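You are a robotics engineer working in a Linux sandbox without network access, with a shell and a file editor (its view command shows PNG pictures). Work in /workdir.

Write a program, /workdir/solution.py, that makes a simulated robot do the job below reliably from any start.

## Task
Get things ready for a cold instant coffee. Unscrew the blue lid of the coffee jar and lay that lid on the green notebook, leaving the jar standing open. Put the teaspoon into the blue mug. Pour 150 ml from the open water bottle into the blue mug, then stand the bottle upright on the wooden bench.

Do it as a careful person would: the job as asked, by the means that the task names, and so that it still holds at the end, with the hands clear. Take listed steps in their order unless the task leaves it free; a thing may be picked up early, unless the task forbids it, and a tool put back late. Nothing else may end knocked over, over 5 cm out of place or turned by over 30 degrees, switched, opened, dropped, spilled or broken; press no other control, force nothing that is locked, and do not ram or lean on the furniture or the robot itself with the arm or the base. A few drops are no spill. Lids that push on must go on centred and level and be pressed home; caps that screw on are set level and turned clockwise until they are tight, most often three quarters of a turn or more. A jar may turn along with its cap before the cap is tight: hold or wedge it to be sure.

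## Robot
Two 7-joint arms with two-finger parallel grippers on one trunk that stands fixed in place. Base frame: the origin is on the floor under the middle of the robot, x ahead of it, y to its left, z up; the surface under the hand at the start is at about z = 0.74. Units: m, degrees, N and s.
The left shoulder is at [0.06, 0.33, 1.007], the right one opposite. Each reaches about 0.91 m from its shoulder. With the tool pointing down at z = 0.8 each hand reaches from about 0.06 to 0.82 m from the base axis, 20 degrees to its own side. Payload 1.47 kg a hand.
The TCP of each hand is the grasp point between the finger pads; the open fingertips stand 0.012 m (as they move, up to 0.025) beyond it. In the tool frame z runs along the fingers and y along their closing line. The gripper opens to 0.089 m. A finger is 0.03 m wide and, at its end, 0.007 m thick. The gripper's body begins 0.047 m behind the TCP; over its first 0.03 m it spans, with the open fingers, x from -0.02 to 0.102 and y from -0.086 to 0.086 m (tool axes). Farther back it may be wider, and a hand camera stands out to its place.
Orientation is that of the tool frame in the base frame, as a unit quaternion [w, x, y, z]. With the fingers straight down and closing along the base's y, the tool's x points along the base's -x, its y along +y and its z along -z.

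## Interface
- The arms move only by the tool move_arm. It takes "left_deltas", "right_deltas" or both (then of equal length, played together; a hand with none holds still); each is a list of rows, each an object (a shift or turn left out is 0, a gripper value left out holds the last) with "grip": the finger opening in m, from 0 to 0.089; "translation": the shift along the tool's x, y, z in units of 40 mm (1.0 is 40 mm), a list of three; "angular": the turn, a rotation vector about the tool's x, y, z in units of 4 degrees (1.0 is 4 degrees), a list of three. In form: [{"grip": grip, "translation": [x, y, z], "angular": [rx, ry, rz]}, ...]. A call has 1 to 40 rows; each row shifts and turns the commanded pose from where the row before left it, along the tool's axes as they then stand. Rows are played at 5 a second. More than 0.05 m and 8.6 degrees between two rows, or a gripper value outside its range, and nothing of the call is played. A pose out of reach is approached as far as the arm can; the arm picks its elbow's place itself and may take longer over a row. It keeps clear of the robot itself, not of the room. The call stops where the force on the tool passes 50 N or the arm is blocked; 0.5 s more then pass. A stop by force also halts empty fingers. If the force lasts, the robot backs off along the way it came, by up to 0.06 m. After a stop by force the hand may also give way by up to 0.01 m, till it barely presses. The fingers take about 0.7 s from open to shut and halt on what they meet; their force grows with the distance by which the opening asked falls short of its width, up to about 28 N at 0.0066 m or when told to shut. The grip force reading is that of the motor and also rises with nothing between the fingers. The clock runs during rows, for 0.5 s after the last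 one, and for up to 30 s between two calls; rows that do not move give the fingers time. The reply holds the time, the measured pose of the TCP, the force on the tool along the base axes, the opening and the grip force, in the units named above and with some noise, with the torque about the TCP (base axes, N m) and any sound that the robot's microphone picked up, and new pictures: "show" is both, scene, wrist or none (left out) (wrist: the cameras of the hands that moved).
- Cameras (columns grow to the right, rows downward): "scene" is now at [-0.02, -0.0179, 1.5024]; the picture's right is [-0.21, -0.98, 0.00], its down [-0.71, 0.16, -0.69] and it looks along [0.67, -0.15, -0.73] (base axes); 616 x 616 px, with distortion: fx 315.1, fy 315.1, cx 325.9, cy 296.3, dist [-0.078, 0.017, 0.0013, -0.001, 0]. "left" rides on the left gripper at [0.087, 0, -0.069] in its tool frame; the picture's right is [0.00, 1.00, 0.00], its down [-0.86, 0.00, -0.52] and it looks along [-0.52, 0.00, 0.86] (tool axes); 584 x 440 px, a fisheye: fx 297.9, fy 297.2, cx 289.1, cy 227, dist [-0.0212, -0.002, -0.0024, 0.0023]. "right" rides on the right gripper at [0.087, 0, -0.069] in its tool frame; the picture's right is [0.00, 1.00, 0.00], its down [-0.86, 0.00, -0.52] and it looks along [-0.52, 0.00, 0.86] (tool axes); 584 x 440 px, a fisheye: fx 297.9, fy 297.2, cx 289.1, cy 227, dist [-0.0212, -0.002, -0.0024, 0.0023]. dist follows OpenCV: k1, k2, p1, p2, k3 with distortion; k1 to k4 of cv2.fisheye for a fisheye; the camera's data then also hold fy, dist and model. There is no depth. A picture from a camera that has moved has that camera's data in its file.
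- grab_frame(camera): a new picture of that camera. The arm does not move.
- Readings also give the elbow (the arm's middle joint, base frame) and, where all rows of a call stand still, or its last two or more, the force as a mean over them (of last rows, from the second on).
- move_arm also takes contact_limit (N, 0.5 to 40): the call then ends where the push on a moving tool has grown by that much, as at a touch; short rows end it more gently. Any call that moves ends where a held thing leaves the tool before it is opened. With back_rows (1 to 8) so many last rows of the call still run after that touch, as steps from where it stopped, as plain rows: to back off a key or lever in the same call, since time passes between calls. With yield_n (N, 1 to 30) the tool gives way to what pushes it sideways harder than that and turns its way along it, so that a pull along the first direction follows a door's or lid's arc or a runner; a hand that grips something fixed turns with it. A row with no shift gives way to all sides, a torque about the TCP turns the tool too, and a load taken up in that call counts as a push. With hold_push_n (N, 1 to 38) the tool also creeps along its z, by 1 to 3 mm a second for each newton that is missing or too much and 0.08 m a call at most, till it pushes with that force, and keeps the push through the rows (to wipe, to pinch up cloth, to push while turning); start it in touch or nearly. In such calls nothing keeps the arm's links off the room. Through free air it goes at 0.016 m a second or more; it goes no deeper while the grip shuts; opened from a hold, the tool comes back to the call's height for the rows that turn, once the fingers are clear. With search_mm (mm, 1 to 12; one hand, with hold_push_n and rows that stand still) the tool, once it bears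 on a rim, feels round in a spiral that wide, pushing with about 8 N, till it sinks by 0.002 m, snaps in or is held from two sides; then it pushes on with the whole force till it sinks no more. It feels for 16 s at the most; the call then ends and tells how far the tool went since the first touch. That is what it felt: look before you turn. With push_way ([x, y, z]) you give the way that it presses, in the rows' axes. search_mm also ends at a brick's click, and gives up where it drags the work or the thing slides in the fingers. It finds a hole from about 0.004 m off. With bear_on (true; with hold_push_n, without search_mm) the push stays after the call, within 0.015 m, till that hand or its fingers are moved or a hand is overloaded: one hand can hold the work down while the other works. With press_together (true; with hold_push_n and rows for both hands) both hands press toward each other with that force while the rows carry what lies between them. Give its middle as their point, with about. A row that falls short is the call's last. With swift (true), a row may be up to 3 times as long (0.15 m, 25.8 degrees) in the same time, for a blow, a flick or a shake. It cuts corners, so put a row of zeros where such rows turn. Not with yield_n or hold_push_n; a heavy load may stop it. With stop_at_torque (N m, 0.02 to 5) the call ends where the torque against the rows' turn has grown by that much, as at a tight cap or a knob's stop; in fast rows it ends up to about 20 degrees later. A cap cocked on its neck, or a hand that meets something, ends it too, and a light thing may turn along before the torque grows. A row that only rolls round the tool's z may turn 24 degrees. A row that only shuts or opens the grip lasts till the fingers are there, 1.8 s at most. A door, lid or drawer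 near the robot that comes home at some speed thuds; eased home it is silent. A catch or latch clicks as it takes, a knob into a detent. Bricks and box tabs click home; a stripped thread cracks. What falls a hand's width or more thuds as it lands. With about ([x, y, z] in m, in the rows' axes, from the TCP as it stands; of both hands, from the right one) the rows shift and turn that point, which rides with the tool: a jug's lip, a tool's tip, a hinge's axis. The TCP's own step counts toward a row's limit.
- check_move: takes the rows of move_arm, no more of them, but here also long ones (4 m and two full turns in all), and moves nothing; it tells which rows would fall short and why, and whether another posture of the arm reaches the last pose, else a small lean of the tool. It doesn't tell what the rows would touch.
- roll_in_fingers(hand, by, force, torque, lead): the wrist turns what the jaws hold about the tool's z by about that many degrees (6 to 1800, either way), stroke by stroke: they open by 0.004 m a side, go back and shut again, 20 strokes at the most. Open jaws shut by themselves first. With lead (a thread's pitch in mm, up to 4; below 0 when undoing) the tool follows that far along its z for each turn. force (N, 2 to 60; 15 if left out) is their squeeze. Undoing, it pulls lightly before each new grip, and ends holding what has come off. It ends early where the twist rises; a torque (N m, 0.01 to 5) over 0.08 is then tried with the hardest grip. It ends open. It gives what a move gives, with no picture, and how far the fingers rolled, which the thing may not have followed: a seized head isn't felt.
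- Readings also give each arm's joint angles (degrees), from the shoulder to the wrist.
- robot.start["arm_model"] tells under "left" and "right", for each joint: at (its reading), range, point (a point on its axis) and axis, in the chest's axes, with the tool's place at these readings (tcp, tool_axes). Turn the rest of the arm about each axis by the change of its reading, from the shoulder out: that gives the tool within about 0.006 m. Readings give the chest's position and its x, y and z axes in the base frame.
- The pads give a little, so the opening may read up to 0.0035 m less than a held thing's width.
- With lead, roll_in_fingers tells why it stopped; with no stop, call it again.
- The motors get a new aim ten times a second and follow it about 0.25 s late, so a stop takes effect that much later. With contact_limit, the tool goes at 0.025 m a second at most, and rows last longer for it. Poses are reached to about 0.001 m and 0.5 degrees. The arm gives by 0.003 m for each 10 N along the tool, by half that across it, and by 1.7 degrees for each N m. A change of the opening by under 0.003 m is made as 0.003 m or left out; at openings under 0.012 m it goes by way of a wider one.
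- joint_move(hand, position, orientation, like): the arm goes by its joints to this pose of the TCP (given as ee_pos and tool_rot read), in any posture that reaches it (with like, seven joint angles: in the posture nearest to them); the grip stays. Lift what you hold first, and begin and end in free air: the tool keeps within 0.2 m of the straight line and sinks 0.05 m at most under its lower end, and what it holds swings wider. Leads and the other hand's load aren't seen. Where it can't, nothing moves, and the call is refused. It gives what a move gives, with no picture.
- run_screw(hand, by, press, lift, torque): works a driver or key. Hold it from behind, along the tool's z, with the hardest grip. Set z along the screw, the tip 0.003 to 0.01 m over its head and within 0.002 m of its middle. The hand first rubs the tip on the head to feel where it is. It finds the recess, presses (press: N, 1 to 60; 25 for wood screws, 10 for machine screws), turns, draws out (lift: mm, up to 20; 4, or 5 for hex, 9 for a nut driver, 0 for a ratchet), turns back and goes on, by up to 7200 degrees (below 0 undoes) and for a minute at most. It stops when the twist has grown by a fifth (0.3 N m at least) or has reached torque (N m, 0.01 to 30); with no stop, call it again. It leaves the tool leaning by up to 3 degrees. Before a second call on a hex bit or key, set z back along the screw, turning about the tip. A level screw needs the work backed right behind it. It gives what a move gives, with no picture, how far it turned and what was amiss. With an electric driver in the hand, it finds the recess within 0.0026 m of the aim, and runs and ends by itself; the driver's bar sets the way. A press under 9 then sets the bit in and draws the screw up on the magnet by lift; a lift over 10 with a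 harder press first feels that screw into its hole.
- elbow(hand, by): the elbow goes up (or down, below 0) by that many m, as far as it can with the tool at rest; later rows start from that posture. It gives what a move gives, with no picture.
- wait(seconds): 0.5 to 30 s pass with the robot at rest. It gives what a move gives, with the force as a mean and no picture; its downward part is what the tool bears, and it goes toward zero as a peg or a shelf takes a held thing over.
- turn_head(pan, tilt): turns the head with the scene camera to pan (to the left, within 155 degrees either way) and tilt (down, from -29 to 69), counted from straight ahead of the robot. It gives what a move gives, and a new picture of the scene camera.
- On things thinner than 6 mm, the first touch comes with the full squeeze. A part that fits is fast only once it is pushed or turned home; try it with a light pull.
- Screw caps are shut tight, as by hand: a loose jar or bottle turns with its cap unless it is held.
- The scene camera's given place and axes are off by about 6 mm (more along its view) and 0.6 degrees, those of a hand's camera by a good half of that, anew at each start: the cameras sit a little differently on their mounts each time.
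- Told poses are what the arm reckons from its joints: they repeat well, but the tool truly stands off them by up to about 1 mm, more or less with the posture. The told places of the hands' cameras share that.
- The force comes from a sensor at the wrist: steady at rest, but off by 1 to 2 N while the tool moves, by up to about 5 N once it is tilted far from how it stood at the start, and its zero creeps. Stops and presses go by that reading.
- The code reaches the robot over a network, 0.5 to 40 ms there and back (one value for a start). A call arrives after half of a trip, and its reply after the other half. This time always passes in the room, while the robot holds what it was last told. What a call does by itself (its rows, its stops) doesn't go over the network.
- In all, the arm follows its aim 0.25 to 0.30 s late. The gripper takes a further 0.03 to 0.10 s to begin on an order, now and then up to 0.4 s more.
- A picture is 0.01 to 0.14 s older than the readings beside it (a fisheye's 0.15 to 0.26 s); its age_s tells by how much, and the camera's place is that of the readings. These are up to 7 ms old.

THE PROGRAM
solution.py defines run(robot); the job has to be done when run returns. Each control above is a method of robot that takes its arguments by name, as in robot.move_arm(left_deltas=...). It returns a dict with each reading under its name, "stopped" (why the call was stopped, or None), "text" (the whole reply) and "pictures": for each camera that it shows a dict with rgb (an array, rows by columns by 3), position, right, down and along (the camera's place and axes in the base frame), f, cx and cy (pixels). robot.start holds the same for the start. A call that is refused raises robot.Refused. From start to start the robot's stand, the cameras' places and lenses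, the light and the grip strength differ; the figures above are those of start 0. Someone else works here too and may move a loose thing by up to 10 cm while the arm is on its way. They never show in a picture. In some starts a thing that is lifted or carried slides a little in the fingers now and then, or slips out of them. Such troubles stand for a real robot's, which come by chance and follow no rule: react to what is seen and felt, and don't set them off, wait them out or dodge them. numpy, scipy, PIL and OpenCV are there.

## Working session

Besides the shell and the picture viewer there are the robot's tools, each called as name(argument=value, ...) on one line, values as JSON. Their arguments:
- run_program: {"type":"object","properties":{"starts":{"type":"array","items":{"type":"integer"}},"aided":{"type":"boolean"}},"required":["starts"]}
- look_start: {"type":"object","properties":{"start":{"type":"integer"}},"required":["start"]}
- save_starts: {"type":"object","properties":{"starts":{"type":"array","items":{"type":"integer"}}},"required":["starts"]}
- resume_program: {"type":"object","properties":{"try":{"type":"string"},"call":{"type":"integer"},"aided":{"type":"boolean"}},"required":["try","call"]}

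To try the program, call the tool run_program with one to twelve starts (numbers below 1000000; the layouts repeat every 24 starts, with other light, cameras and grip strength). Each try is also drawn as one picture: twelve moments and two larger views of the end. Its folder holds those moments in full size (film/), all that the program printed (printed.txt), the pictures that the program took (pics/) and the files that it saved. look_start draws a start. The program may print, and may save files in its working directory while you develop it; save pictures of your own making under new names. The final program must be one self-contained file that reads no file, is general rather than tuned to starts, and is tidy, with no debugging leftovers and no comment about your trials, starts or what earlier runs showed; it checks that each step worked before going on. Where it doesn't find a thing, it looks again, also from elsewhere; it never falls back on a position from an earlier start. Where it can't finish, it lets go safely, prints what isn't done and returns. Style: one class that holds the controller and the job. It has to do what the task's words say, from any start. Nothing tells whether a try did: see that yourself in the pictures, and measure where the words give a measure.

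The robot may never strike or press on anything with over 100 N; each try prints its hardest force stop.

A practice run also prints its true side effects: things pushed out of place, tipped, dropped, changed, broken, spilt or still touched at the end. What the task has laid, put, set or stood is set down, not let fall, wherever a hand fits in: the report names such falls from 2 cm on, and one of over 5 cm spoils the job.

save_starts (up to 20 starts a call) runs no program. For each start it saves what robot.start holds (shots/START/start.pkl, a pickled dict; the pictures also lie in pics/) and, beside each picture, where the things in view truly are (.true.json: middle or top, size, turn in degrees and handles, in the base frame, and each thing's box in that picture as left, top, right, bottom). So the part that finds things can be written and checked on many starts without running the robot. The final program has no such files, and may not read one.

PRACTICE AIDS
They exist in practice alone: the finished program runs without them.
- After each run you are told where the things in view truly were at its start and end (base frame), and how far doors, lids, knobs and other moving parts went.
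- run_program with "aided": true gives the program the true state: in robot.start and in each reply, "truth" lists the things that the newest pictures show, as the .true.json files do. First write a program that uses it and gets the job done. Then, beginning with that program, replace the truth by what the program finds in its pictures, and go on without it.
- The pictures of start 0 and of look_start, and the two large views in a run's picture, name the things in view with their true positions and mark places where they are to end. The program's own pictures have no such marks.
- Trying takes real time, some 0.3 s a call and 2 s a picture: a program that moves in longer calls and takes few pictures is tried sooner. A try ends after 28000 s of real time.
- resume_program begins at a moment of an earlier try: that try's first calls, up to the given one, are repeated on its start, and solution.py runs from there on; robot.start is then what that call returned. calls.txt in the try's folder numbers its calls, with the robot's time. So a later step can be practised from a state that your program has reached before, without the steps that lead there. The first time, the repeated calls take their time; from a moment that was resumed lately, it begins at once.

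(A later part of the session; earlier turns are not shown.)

run_program(starts=[42,45,46,47,48,49,50,51,52,53])

```text
start 42: the program ran to its end; ended at 617 s after 269 calls; force stops 0; side effects: none; picture: runs/027_start42/film.png
truly, at the start (base frame, m): coffee jar middle [0.34, 0.02, 0.821], turned -90.0 degrees; teaspoon middle [0.33, 0.2, 0.747], turned -90.0 degrees; mug middle [0.35, -0.168, 0.787], turned -90.0 degrees; water bottle middle [0.54, 0.0, 0.846], turned -90.0 degrees; work bench top [0.735, 0.22, 0.74], turned -90.0 degrees; lid middle [0.34, 0.02, 0.893], turned -90.0 degrees; ctrl key socket middle [0.492, 0.203, 0.747], slid to -0.0 (shut 0.0, open 0.0); fn key socket middle [0.491, 0.222, 0.747], slid to -0.0 (shut 0.0, open 0.0); shift key socket middle [0.511, 0.192, 0.747], slid to -0.0 (shut 0.0, open 0.0); half-built keyboard middle [0.525, 0.29, 0.75], turned -87.0 degrees; letter keycap middle [0.521, 0.361, 0.768], turned -90.0 degrees; letter keycap middle [0.54, 0.367, 0.768], turned -90.0 degrees; letter keycap middle [0.52, 0.38, 0.768], turned -90.0 degrees; letter keycap middle [0.539, 0.386, 0.768], turned -90.0 degrees; letter keycap middle [0.519, 0.399, 0.768], turned -90.0 degrees; red key switch middle [0.648, 0.203, 0.749], turned -85.0 degrees
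truly, at the end (base frame, m): coffee jar middle [0.339, 0.02, 0.821], turned -86.0 degrees; teaspoon middle [0.367, -0.152, 0.809], turned 180.0 degrees; mug middle [0.35, -0.168, 0.787], turned -90.0 degrees; water bottle middle [0.542, 0.0, 0.846], turned -93.0 degrees; work bench top [0.735, 0.22, 0.74], turned -90.0 degrees; letter keycap middle [0.521, 0.361, 0.768], turned -90.0 degrees; letter keycap middle [0.52, 0.38, 0.768], turned -90.0 degrees; half-built keyboard middle [0.525, 0.29, 0.75], turned -87.0 degrees; letter keycap middle [0.54, 0.367, 0.768], turned -90.0 degrees; letter keycap middle [0.519, 0.399, 0.768], turned -90.0 degrees; letter keycap middle [0.539, 0.386, 0.768], turned -90.0 degrees; lid middle [0.579, -0.188, 0.767], turned -80.0 degrees; letter keycap middle [0.538, 0.405, 0.768], turned -90.0 degrees; notebook middle [0.58, -0.18, 0.747], turned -90.0 degrees; red key switch middle [0.638, 0.269, 0.749], turned -118.0 degrees; red key switch middle [0.642, 0.235, 0.749], turned -96.0 degrees
truly, parts that move: ctrl key socket slides from 0 (shut) to 0 (open) mm: -0 at the start, -0 to -0 on the way, -0 at the end; fn key socket slides from 0 (shut) to 0 (open) mm: -0 at the start, -0 to -0 on the way, -0 at the end; shift key socket slides from 0 (shut) to 0 (open) mm: -0 at the start, -0 to -0 on the way, -0 at the end; left key socket slides from 0 (shut) to 0 (open) mm: -0 at the start, -0 to -0 on the way, -0 at the end; alt key socket slides from 0 (shut) to 0 (open) mm: -0 at the start, -0 to -0 on the way, -0 at the end; down key socket slides from 0 (shut) to 0 (open) mm: -0 at the start, -0 to -0 on the way, -0 at the end; slash key socket slides from 0 (shut) to 0 (open) mm: -0 at the start, -0 to -0 on the way, -0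 at the end; right key socket slides from 0 (shut) to 0 (open) mm: -0 at the start, -0 to -0 on the way, -0 at the end
Trying again: the spoon has slipped out of the fingers.
Done; the mug holds about 150 ml.

start 45: the program ran to its end; ended at 524 s after 209 calls; force stops 0; side effects: none; picture: runs/027_start45/film.png
truly, at the start (base frame, m): coffee jar middle [0.34, 0.02, 0.821], turned -90.0 degrees; teaspoon middle [0.33, 0.2, 0.747], turned -90.0 degrees; mug middle [0.35, -0.168, 0.787], turned -90.0 degrees; water bottle middle [0.54, 0.0, 0.846], turned -90.0 degrees; work bench top [0.735, 0.22, 0.74], turned -90.0 degrees; lid middle [0.34, 0.02, 0.893], turned -90.0 degrees; half-built keyboard middle [0.525, 0.29, 0.75], turned -87.0 degrees; letter keycap middle [0.521, 0.361, 0.768], turned -90.0 degrees; notebook middle [0.58, -0.18, 0.747], turned -90.0 degrees; letter keycap middle [0.52, 0.38, 0.768], turned -90.0 degrees; letter keycap middle [0.54, 0.367, 0.768], turned -90.0 degrees
truly, at the end (base frame, m): coffee jar middle [0.338, 0.019, 0.821], turned -90.0 degrees; teaspoon middle [0.366, -0.146, 0.808], turned -162.0 degrees; mug middle [0.35, -0.168, 0.787], turned -90.0 degrees; water bottle middle [0.541, -0.002, 0.846], turned -90.0 degrees; work bench top [0.735, 0.22, 0.74], turned -90.0 degrees; letter keycap middle [0.521, 0.361, 0.768], turned -90.0 degrees; letter keycap middle [0.52, 0.38, 0.768], turned -90.0 degrees; half-built keyboard middle [0.525, 0.29, 0.75], turned -87.0 degrees; letter keycap middle [0.54, 0.367, 0.768], turned -90.0 degrees; letter keycap middle [0.519, 0.399, 0.768], turned -90.0 degrees; letter keycap middle [0.539, 0.386, 0.768], turned -90.0 degrees; lid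 middle [0.579, -0.185, 0.767], turned -80.0 degrees; letter keycap middle [0.538, 0.405, 0.768], turned -90.0 degrees; notebook middle [0.58, -0.18, 0.747], turned -90.0 degrees; red key switch middle [0.638, 0.269, 0.749], turned -118.0 degrees; red key switch middle [0.642, 0.235, 0.749], turned -96.0 degrees
truly, parts that move: ctrl key socket slides from 0 (shut) to 0 (open) mm: -0 at the start, -0 to -0 on the way, -0 at the end; fn key socket slides from 0 (shut) to 0 (open) mm: -0 at the start, -0 to -0 on the way, -0 at the end; left key socket slides from 0 (shut) to 0 (open) mm: -0 at the start, -0 to -0 on the way, -0 at the end; alt key socket slides from 0 (shut) to 0 (open) mm: -0 at the start, -0 to -0 on the way, -0 at the end; down key socket slides from 0 (shut) to 0 (open) mm: -0 at the start, -0 to -0 on the way, -0 at the end; shift key socket slides from 0 (shut) to 0 (open) mm: -0 at the start, -0 to -0 on the way, -0 at the end; slash key socket slides from 0 (shut) to 0 (open) mm: -0 at the start, -0 to -0 on the way, -0 at the end; right key socket slides from 0 (shut) to 0 (open) mm: -0 at the start, -0 to -0 on the way, -0 at the end
Done; the mug holds about 149 ml.

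start 46: the program ran to its end; ended at 607 s after 294 calls; force stops 0; side effects: none; picture: runs/027_start46/film.png
truly, at the start (base frame, m): coffee jar middle [0.34, 0.02, 0.821], turned -90.0 degrees; teaspoon middle [0.33, 0.2, 0.747], turned -90.0 degrees; mug middle [0.35, -0.168, 0.787], turned -90.0 degrees; water bottle middle [0.54, 0.0, 0.846], turned -90.0 degrees; work bench top [0.735, 0.22, 0.74], turned -90.0 degrees; lid middle [0.34, 0.02, 0.893], turned -90.0 degrees; half-built keyboard middle [0.525, 0.29, 0.75], turned -87.0 degrees; letter keycap middle [0.521, 0.361, 0.768], turned -90.0 degrees; letter keycap middle [0.52, 0.38, 0.768], turned -90.0 degrees; letter keycap middle [0.54, 0.367, 0.768], turned -90.0 degrees; notebook middle [0.58, -0.18, 0.747], turned -90.0 degrees; letter keycap middle [0.519, 0.399, 0.768], turned -90.0 degrees; letter keycap middle [0.539, 0.386, 0.768], turned -90.0 degrees
truly, at the end (base frame, m): coffee jar middle [0.339, 0.02, 0.821], turned -85.0 degrees; teaspoon middle [0.368, -0.145, 0.809], turned -162.0 degrees; mug middle [0.35, -0.168, 0.787], turned -90.0 degrees; water bottle middle [0.541, 0.002, 0.846], turned -75.0 degrees; work bench top [0.735, 0.22, 0.74], turned -90.0 degrees; letter keycap middle [0.521, 0.361, 0.768], turned -90.0 degrees; letter keycap middle [0.52, 0.38, 0.768], turned -90.0 degrees; half-built keyboard middle [0.525, 0.29, 0.75], turned -87.0 degrees; letter keycap middle [0.54, 0.367, 0.768], turned -90.0 degrees; letter keycap middle [0.519, 0.399, 0.768], turned -90.0 degrees; letter keycap middle [0.539, 0.386, 0.768], turned -90.0 degrees; lid middle [0.577, -0.183, 0.767], turned -77.0 degrees; letter keycap middle [0.538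, 0.405, 0.768], turned -90.0 degrees; notebook middle [0.58, -0.18, 0.747], turned -90.0 degrees; red key switch middle [0.638, 0.269, 0.749], turned -118.0 degrees; red key switch middle [0.642, 0.235, 0.749], turned -96.0 degrees
truly, parts that move: ctrl key socket slides from 0 (shut) to 0 (open) mm: -0 at the start, -0 to -0 on the way, -0 at the end; fn key socket slides from 0 (shut) to 0 (open) mm: -0 at the start, -0 to -0 on the way, -0 at the end; left key socket slides from 0 (shut) to 0 (open) mm: -0 at the start, -0 to -0 on the way, -0 at the end; alt key socket slides from 0 (shut) to 0 (open) mm: -0 at the start, -0 to -0 on the way, -0 at the end; down key socket slides from 0 (shut) to 0 (open) mm: -0 at the start, -0 to -0 on the way, -0 at the end; shift key socket slides from 0 (shut) to 0 (open) mm: -0 at the start, -0 to -0 on the way, -0 at the end; slash key socket slides from 0 (shut) to 0 (open) mm: -0 at the start, -0 to -0 on the way, -0 at the end; right key socket slides from 0 (shut) to 0 (open) mm: -0 at the start, -0 to -0 on the way, -0 at the end
Trying again: the bottle has slipped out of the fingers.
Done; the mug holds about 148 ml.

start 47: the program ran to its end; ended at 525 s after 209 calls; force stops 0; side effects: none; picture: runs/027_start47/film.png
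truly, at the start (base frame, m): coffee jar middle [0.34, 0.02, 0.821], turned -90.0 degrees; teaspoon middle [0.33, 0.2, 0.747], turned -90.0 degrees; mug middle [0.35, -0.168, 0.787], turned -90.0 degrees; water bottle middle [0.54, 0.0, 0.846], turned -90.0 degrees; work bench top [0.735, 0.22, 0.74], turned -90.0 degrees; lid middle [0.34, 0.02, 0.893], turned -90.0 degrees; notebook middle [0.58, -0.18, 0.747], turned -90.0 degrees; half-built keyboard middle [0.525, 0.29, 0.75], turned -87.0 degrees
truly, at the end (base frame, m): coffee jar middle [0.338, 0.019, 0.821], turned -86.0 degrees; teaspoon middle [0.367, -0.146, 0.808], turned -161.0 degrees; mug middle [0.35, -0.168, 0.787], turned -90.0 degrees; water bottle middle [0.541, -0.001, 0.846], turned -90.0 degrees; work bench top [0.735, 0.22, 0.74], turned -90.0 degrees; letter keycap middle [0.521, 0.361, 0.768], turned -90.0 degrees; letter keycap middle [0.52, 0.38, 0.768], turned -90.0 degrees; half-built keyboard middle [0.525, 0.29, 0.75], turned -87.0 degrees; letter keycap middle [0.54, 0.367, 0.768], turned -90.0 degrees; letter keycap middle [0.519, 0.399, 0.768], turned -90.0 degrees; letter keycap middle [0.539, 0.386, 0.768], turned -90.0 degrees; lid middle [0.578, -0.182, 0.767], turned -80.0 degrees; letter keycap middle [0.538, 0.405, 0.768], turned -90.0 degrees; notebook middle [0.58, -0.18, 0.747], turned -90.0 degrees; red key switch middle [0.638, 0.269, 0.749], turned -118.0 degrees; red key switch middle [0.642, 0.235, 0.749], turned -96.0 degrees
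truly, parts that move: ctrl key socket slides from 0 (shut) to 0 (open) mm: -0 at the start, -0 to -0 on the way, -0 at the end; fn key socket slides from 0 (shut) to 0 (open) mm: -0 at the start, -0 to -0 on the way, -0 at the end; left key socket slides from 0 (shut) to 0 (open) mm: -0 at the start, -0 to -0 on the way, -0 at the end; alt key socket slides from 0 (shut) to 0 (open) mm: -0 at the start, -0 to -0 on the way, -0 at the end; down key socket slides from 0 (shut) to 0 (open) mm: -0 at the start, -0 to -0 on the way, -0 at the end; shift key socket slides from 0 (shut) to 0 (open) mm: -0 at the start, -0 to -0 on the way, -0 at the end; right key socket slides from 0 (shut) to 0 (open) mm: -0 at the start, -0 to -0 on the way, -0 at the end; dot key socket slides from 0 (shut) to 0 (open) mm: -0 at the start, -0 to -0 on the way, -0 at the end
Done; the mug holds about 149 ml.

start 48: the program ran to its end; ended at 513 s after 206 calls; force stops 0; side effects: none; picture: runs/027_start48/film.png
truly, at the start (base frame, m): coffee jar middle [0.34, -0.03, 0.821], turned -90.0 degrees; teaspoon middle [0.33, 0.15, 0.747], turned -90.0 degrees; mug middle [0.35, -0.218, 0.787], turned -90.0 degrees; water bottle middle [0.54, -0.05, 0.846], turned -90.0 degrees; work bench top [0.735, 0.17, 0.74], turned -90.0 degrees; lid middle [0.34, -0.03, 0.893], turned -90.0 degrees; half-built keyboard middle [0.525, 0.24, 0.75], turned -87.0 degrees; letter keycap middle [0.521, 0.311, 0.768], turned -90.0 degrees; letter keycap middle [0.52, 0.33, 0.768], turned -90.0 degrees; letter keycap middle [0.54, 0.317, 0.768], turned -90.0 degrees; letter keycap middle [0.519, 0.349, 0.768], turned -90.0 degrees; letter keycap middle [0.539, 0.336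, 0.768], turned -90.0 degrees; letter keycap middle [0.538, 0.355, 0.768], turned -90.0 degrees; red key switch middle [0.642, 0.185, 0.749], turned -96.0 degrees; red key switch middle [0.648, 0.153, 0.749], turned -85.0 degrees; red key switch middle [0.638, 0.219, 0.749], turned -118.0 degrees
truly, at the end (base frame, m): coffee jar middle [0.34, -0.03, 0.821], turned -85.0 degrees; teaspoon middle [0.365, -0.194, 0.808], turned -162.0 degrees; mug middle [0.35, -0.218, 0.787], turned -90.0 degrees; water bottle middle [0.54, -0.05, 0.846], turned -91.0 degrees; work bench top [0.735, 0.17, 0.74], turned -90.0 degrees; letter keycap middle [0.521, 0.311, 0.768], turned -90.0 degrees; letter keycap middle [0.52, 0.33, 0.768], turned -90.0 degrees; letter keycap middle [0.519, 0.349, 0.768], turned -90.0 degrees; letter keycap middle [0.54, 0.317, 0.768], turned -90.0 degrees; letter keycap middle [0.539, 0.336, 0.768], turned -90.0 degrees; letter keycap middle [0.538, 0.355, 0.768], turned -90.0 degrees; half-built keyboard middle [0.525, 0.24, 0.75], turned -87.0 degrees; lid middle [0.578, -0.231, 0.767], turned -80.0 degrees; notebook middle [0.58, -0.23, 0.747], turned -90.0 degrees; stubby screwdriver middle [0.495, 0.46, 0.756], turned -55.0 degrees; letter keycap middle [0.634, 0.293, 0.749], turned -78.0 degrees
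truly, parts that move: alt key socket slides from 0 (shut) to 0 (open) mm: -0 at the start, -0 to -0 on the way, -0 at the end; fn key socket slides from 0 (shut) to 0 (open) mm: -0 at the start, -0 to -0 on the way, -0 at the end; ctrl key socket slides from 0 (shut) to 0 (open) mm: -0 at the start, -0 to -0 on the way, -0 at the end; comma key socket slides from 0 (shut) to 0 (open) mm: -0 at the start, -0 to -0 on the way, -0 at the end; dot key socket slides from 0 (shut) to 0 (open) mm: -0 at the start, -0 to -0 on the way, -0 at the end; slash key socket slides from 0 (shut) to 0 (open) mm: -0 at the start, -0 to -0 on the way, -0 at the end; left key socket slides from 0 (shut) to 0 (open) mm: -0 at the start, -0 to -0 on the way, -0 at the end; letter l key socket slides from 0 (shut) to 0 (open) mm: -0 at the start, -0 to -0 on the way, -0 at the end
Done; the mug holds about 147 ml.

start 49: the program ran to its end; ended at 534 s after 210 calls; force stops 0; side effects: none; picture: runs/027_start49/film.png
truly, at the start (base frame, m): coffee jar middle [0.34, 0.07, 0.821], turned -90.0 degrees; teaspoon middle [0.33, 0.25, 0.747], turned -90.0 degrees; mug middle [0.35, -0.118, 0.787], turned -90.0 degrees; water bottle middle [0.54, 0.05, 0.846], turned -90.0 degrees; work bench top [0.735, 0.27, 0.74], turned -90.0 degrees; lid middle [0.34, 0.07, 0.893], turned -90.0 degrees; letter keycap middle [0.521, 0.411, 0.768], turned -90.0 degrees; half-built keyboard middle [0.525, 0.34, 0.75], turned -87.0 degrees; letter keycap middle [0.52, 0.43, 0.768], turned -90.0 degrees; letter keycap middle [0.54, 0.417, 0.768], turned -90.0 degrees; letter keycap middle [0.519, 0.449, 0.768], turned -90.0 degrees; letter keycap middle [0.539, 0.436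, 0.768], turned -90.0 degrees; letter keycap middle [0.538, 0.455, 0.768], turned -90.0 degrees; notebook middle [0.58, -0.13, 0.747], turned -90.0 degrees; red key switch middle [0.638, 0.319, 0.749], turned -118.0 degrees
truly, at the end (base frame, m): coffee jar middle [0.34, 0.07, 0.821], turned -85.0 degrees; teaspoon middle [0.369, -0.096, 0.809], turned -159.0 degrees; mug middle [0.35, -0.118, 0.787], turned -90.0 degrees; water bottle middle [0.541, 0.049, 0.846], turned -76.0 degrees; work bench top [0.735, 0.27, 0.74], turned -90.0 degrees; half-built keyboard middle [0.525, 0.34, 0.75], turned -87.0 degrees; letter keycap middle [0.521, 0.411, 0.768], turned -90.0 degrees; letter keycap middle [0.52, 0.43, 0.768], turned -90.0 degrees; letter keycap middle [0.54, 0.417, 0.768], turned -90.0 degrees; lid middle [0.579, -0.131, 0.767], turned -79.0 degrees; letter keycap middle [0.519, 0.449, 0.768], turned -90.0 degrees; letter keycap middle [0.539, 0.436, 0.768], turned -90.0 degrees; letter keycap middle [0.538, 0.455, 0.768], turned -90.0 degrees; notebook middle [0.58, -0.13, 0.747], turned -90.0 degrees; red key switch middle [0.642, 0.285, 0.749], turned -96.0 degrees; red key switch middle [0.638, 0.319, 0.749], turned -118.0 degrees
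truly, parts that move: right key socket slides from 0 (shut) to 0 (open) mm: -0 at the start, -0 to -0 on the way, -0 at the end; down key socket slides from 0 (shut) to 0 (open) mm: -0 at the start, -0 to -0 on the way, -0 at the end; left key socket slides from 0 (shut) to 0 (open) mm: -0 at the start, -0 to -0 on the way, -0 at the end; ctrl key socket slides from 0 (shut) to 0 (open) mm: -0 at the start, -0 to -0 on the way, -0 at the end; end key socket slides from 0 (shut) to 0 (open) mm: -0 at the start, -0 to -0 on the way, -0 at the end; up key socket slides from 0 (shut) to 0 (open) mm: -0 at the start, -0 to -0 on the way, -0 at the end; shift key socket slides from 0 (shut) to 0 (open) mm: -0 at the start, -0 to -0 on the way, -0 at the end; fn key socket slides from 0 (shut) to 0 (open) mm: -0 at the start, -0 to -0 on the way, -0 at the end
Done; the mug holds about 149 ml.

start 50: the program ran to its end; ended at 521 s after 209 calls; force stops 0; side effects: none; picture: runs/027_start50/film.png
truly, at the start (base frame, m): coffee jar middle [0.34, 0.02, 0.821], turned -90.0 degrees; teaspoon middle [0.33, 0.2, 0.747], turned -90.0 degrees; mug middle [0.35, -0.168, 0.787], turned -90.0 degrees; water bottle middle [0.54, 0.0, 0.846], turned -90.0 degrees; work bench top [0.735, 0.22, 0.74], turned -90.0 degrees; lid middle [0.34, 0.02, 0.893], turned -90.0 degrees; notebook middle [0.58, -0.18, 0.747], turned -90.0 degrees
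truly, at the end (base frame, m): coffee jar middle [0.34, 0.02, 0.821], turned -85.0 degrees; teaspoon middle [0.367, -0.144, 0.809], turned -161.0 degrees; mug middle [0.35, -0.168, 0.787], turned -90.0 degrees; water bottle middle [0.54, 0.0, 0.846], turned -90.0 degrees; work bench top [0.735, 0.22, 0.74], turned -90.0 degrees; letter keycap middle [0.521, 0.361, 0.768], turned -90.0 degrees; letter keycap middle [0.52, 0.38, 0.768], turned -90.0 degrees; half-built keyboard middle [0.525, 0.29, 0.75], turned -87.0 degrees; letter keycap middle [0.54, 0.367, 0.768], turned -90.0 degrees; letter keycap middle [0.519, 0.399, 0.768], turned -90.0 degrees; letter keycap middle [0.539, 0.386, 0.768], turned -90.0 degrees; lid middle [0.577, -0.184, 0.767], turned -80.0 degrees; letter keycap middle [0.538, 0.405, 0.768], turned -90.0 degrees; notebook middle [0.58, -0.18, 0.747], turned -90.0 degrees; red key switch middle [0.638, 0.269, 0.749], turned -118.0 degrees; red key switch middle [0.642, 0.235, 0.749], turned -96.0 degrees
truly, parts that move: ctrl key socket slides from 0 (shut) to 0 (open) mm: -0 at the start, -0 to -0 on the way, -0 at the end; fn key socket slides from 0 (shut) to 0 (open) mm: -0 at the start, -0 to -0 on the way, -0 at the end; left key socket slides from 0 (shut) to 0 (open) mm: -0 at the start, -0 to -0 on the way, -0 at the end; alt key socket slides from 0 (shut) to 0 (open) mm: -0 at the start, -0 to -0 on the way, -0 at the end; down key socket slides from 0 (shut) to 0 (open) mm: -0 at the start, -0 to -0 on the way, -0 at the end; slash key socket slides from 0 (shut) to 0 (open) mm: -0 at the start, -0 to -0 on the way, -0 at the end; shift key socket slides from 0 (shut) to 0 (open) mm: -0 at the start, -0 to -0 on the way, -0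 at the end; right key socket slides from 0 (shut) to 0 (open) mm: -0 at the start, -0 to -0 on the way, -0 at the end
Done; the mug holds about 149 ml.

start 51: the program ran to its end; ended at 493 s after 200 calls; force stops 0; side effects: none; picture: runs/027_start51/film.png
truly, at the start (base frame, m): coffee jar middle [0.34, -0.03, 0.821], turned -90.0 degrees; teaspoon middle [0.33, 0.15, 0.747], turned -90.0 degrees; mug middle [0.35, -0.218, 0.787], turned -90.0 degrees; water bottle middle [0.54, -0.05, 0.846], turned -90.0 degrees; work bench top [0.735, 0.17, 0.74], turned -90.0 degrees; lid middle [0.34, -0.03, 0.893], turned -90.0 degrees; ctrl key socket middle [0.492, 0.153, 0.747], slid to -0.0 (shut 0.0, open 0.0); down key socket middle [0.494, 0.115, 0.747], slid to -0.0 (shut 0.0, open 0.0); alt key socket middle [0.49, 0.191, 0.747], slid to -0.0 (shut 0.0, open 0.0); slash key socket middle [0.51, 0.168, 0.747], slid to -0.0 (shut 0.0, open 0.0); quote key socket middle [0.529, 0.159, 0.747], slid to -0.0 (shut 0.0, open 0.0); half-built keyboard middle [0.525, 0.24, 0.75], turned -87.0 degrees; letter keycap middle [0.521, 0.311, 0.768], turned -90.0 degrees; letter keycap middle [0.54, 0.317, 0.768], turned -90.0 degrees; letter keycap middle [0.52, 0.33, 0.768], turned -90.0 degrees; letter keycap middle [0.539, 0.336, 0.768], turned -90.0 degrees
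truly, at the end (base frame, m): coffee jar middle [0.339, -0.03, 0.821], turned -86.0 degrees; teaspoon middle [0.365, -0.194, 0.808], turned -161.0 degrees; mug middle [0.35, -0.218, 0.787], turned -90.0 degrees; water bottle middle [0.54, -0.051, 0.846], turned -90.0 degrees; work bench top [0.735, 0.17, 0.74], turned -90.0 degrees; letter keycap middle [0.521, 0.311, 0.768], turned -90.0 degrees; letter keycap middle [0.52, 0.33, 0.768], turned -90.0 degrees; letter keycap middle [0.519, 0.349, 0.768], turned -90.0 degrees; letter keycap middle [0.54, 0.317, 0.768], turned -90.0 degrees; letter keycap middle [0.539, 0.336, 0.768], turned -90.0 degrees; letter keycap middle [0.538, 0.355, 0.768], turned -90.0 degrees; half-built keyboard middle [0.525, 0.24, 0.75], turned -87.0 degrees; lid middle [0.577, -0.233, 0.767], turned -81.0 degrees; notebook middle [0.58, -0.23, 0.747], turned -90.0 degrees; stubby screwdriver middle [0.495, 0.46, 0.756], turned -55.0 degrees; letter keycap middle [0.634, 0.294, 0.749], turned -78.0 degrees
truly, parts that move: ctrl key socket slides from 0 (shut) to 0 (open) mm: -0 at the start, -0 to -0 on the way, -0 at the end; down key socket slides from 0 (shut) to 0 (open) mm: -0 at the start, -0 to -0 on the way, -0 at the end; alt key socket slides from 0 (shut) to 0 (open) mm: -0 at the start, -0 to -0 on the way, -0 at the end; slash key socket slides from 0 (shut) to 0 (open) mm: -0 at the start, -0 to -0 on the way, -0 at the end; quote key socket slides from 0 (shut) to 0 (open) mm: -0 at the start, -0 to -0 on the way, -0 at the end; fn key socket slides from 0 (shut) to 0 (open) mm: -0 at the start, -0 to -0 on the way, -0 at the end; comma key socket slides from 0 (shut) to 0 (open) mm: -0 at the start, -0 to -0 on the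 way, -0 at the end; dot key socket slides from 0 (shut) to 0 (open) mm: -0 at the start, -0 to -0 on the way, -0 at the end
Done; the mug holds about 148 ml.

start 52: the program ran to its end; ended at 531 s after 209 calls; force stops 0; side effects: none; picture: runs/027_start52/film.png
truly, at the start (base frame, m): coffee jar middle [0.34, 0.07, 0.821], turned -90.0 degrees; teaspoon middle [0.33, 0.25, 0.747], turned -90.0 degrees; mug middle [0.35, -0.118, 0.787], turned -90.0 degrees; water bottle middle [0.54, 0.05, 0.846], turned -90.0 degrees; work bench top [0.735, 0.27, 0.74], turned -90.0 degrees; lid middle [0.34, 0.07, 0.893], turned -90.0 degrees; notebook middle [0.58, -0.13, 0.747], turned -90.0 degrees
truly, at the end (base frame, m): coffee jar middle [0.34, 0.071, 0.821], turned -89.0 degrees; teaspoon middle [0.366, -0.095, 0.808], turned -163.0 degrees; mug middle [0.35, -0.118, 0.787], turned -90.0 degrees; water bottle middle [0.54, 0.049, 0.846], turned -90.0 degrees; work bench top [0.735, 0.27, 0.74], turned -90.0 degrees; half-built keyboard middle [0.525, 0.34, 0.75], turned -87.0 degrees; letter keycap middle [0.521, 0.411, 0.768], turned -90.0 degrees; letter keycap middle [0.52, 0.43, 0.768], turned -90.0 degrees; letter keycap middle [0.54, 0.417, 0.768], turned -90.0 degrees; lid middle [0.579, -0.13, 0.767], turned -80.0 degrees; letter keycap middle [0.519, 0.449, 0.768], turned -90.0 degrees; letter keycap middle [0.539, 0.436, 0.768], turned -90.0 degrees; letter keycap middle [0.538, 0.455, 0.768], turned -90.0 degrees; notebook middle [0.58, -0.13, 0.747], turned -90.0 degrees; red key switch middle [0.642, 0.285, 0.749], turned -96.0 degrees; red key switch middle [0.638, 0.319, 0.749], turned -118.0 degrees
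truly, parts that move: right key socket slides from 0 (shut) to 0 (open) mm: -0 at the start, -0 to -0 on the way, -0 at the end; down key socket slides from 0 (shut) to 0 (open) mm: -0 at the start, -0 to -0 on the way, -0 at the end; left key socket slides from 0 (shut) to 0 (open) mm: -0 at the start, -0 to -0 on the way, -0 at the end; ctrl key socket slides from 0 (shut) to 0 (open) mm: -0 at the start, -0 to -0 on the way, -0 at the end; end key socket slides from 0 (shut) to 0 (open) mm: -0 at the start, -0 to -0 on the way, -0 at the end; up key socket slides from 0 (shut) to 0 (open) mm: -0 at the start, -0 to -0 on the way, -0 at the end; fn key socket slides from 0 (shut) to 0 (open) mm: -0 at the start, -0 to -0 on the way, -0 at the end; shift key socket slides from 0 (shut) to 0 (open) mm: -0 at the start, -0 to -0 on the way, -0 at the end
Done; the mug holds about 149 ml.

start 53: the program ran to its end; ended at 522 s after 209 calls; force stops 0; side effects: none; picture: runs/027_start53/film.png
truly, at the start (base frame, m): coffee jar middle [0.34, 0.02, 0.821], turned -90.0 degrees; teaspoon middle [0.33, 0.2, 0.747], turned -90.0 degrees; mug middle [0.35, -0.168, 0.787], turned -90.0 degrees; water bottle middle [0.54, 0.0, 0.846], turned -90.0 degrees; work bench top [0.735, 0.22, 0.74], turned -90.0 degrees; lid middle [0.34, 0.02, 0.893], turned -90.0 degrees; half-built keyboard middle [0.525, 0.29, 0.75], turned -87.0 degrees; notebook middle [0.58, -0.18, 0.747], turned -90.0 degrees; letter keycap middle [0.521, 0.361, 0.768], turned -90.0 degrees; letter keycap middle [0.52, 0.38, 0.768], turned -90.0 degrees; letter keycap middle [0.54, 0.367, 0.768], turned -90.0 degrees; letter keycap middle [0.519, 0.399, 0.768], turned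 -90.0 degrees; letter keycap middle [0.539, 0.386, 0.768], turned -90.0 degrees
truly, at the end (base frame, m): coffee jar middle [0.339, 0.021, 0.821], turned -86.0 degrees; teaspoon middle [0.365, -0.145, 0.808], turned -162.0 degrees; mug middle [0.35, -0.168, 0.787], turned -90.0 degrees; water bottle middle [0.54, -0.001, 0.846], turned -90.0 degrees; work bench top [0.735, 0.22, 0.74], turned -90.0 degrees; letter keycap middle [0.521, 0.361, 0.768], turned -90.0 degrees; letter keycap middle [0.52, 0.38, 0.768], turned -90.0 degrees; half-built keyboard middle [0.525, 0.29, 0.75], turned -87.0 degrees; letter keycap middle [0.54, 0.367, 0.768], turned -90.0 degrees; letter keycap middle [0.519, 0.399, 0.768], turned -90.0 degrees; letter keycap middle [0.539, 0.386, 0.768], turned -90.0 degrees; lid middle [0.578, -0.183, 0.767], turned -80.0 degrees; letter keycap middle [0.538, 0.405, 0.768], turned -90.0 degrees; notebook middle [0.58, -0.18, 0.747], turned -90.0 degrees; red key switch middle [0.638, 0.269, 0.749], turned -118.0 degrees; red key switch middle [0.642, 0.235, 0.749], turned -96.0 degrees
truly, parts that move: ctrl key socket slides from 0 (shut) to 0 (open) mm: -0 at the start, -0 to -0 on the way, -0 at the end; fn key socket slides from 0 (shut) to 0 (open) mm: -0 at the start, -0 to -0 on the way, -0 at the end; left key socket slides from 0 (shut) to 0 (open) mm: -0 at the start, -0 to -0 on the way, -0 at the end; alt key socket slides from 0 (shut) to 0 (open) mm: -0 at the start, -0 to -0 on the way, -0 at the end; down key socket slides from 0 (shut) to 0 (open) mm: -0 at the start, -0 to -0 on the way, -0 at the end; shift key socket slides from 0 (shut) to 0 (open) mm: -0 at the start, -0 to -0 on the way, -0 at the end; slash key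 socket slides from 0 (shut) to 0 (open) mm: -0 at the start, -0 to -0 on the way, -0 at the end; right key socket slides from 0 (shut) to 0 (open) mm: -0 at the start, -0 to -0 on the way, -0 at the end
Done; the mug holds about 158 ml.
```

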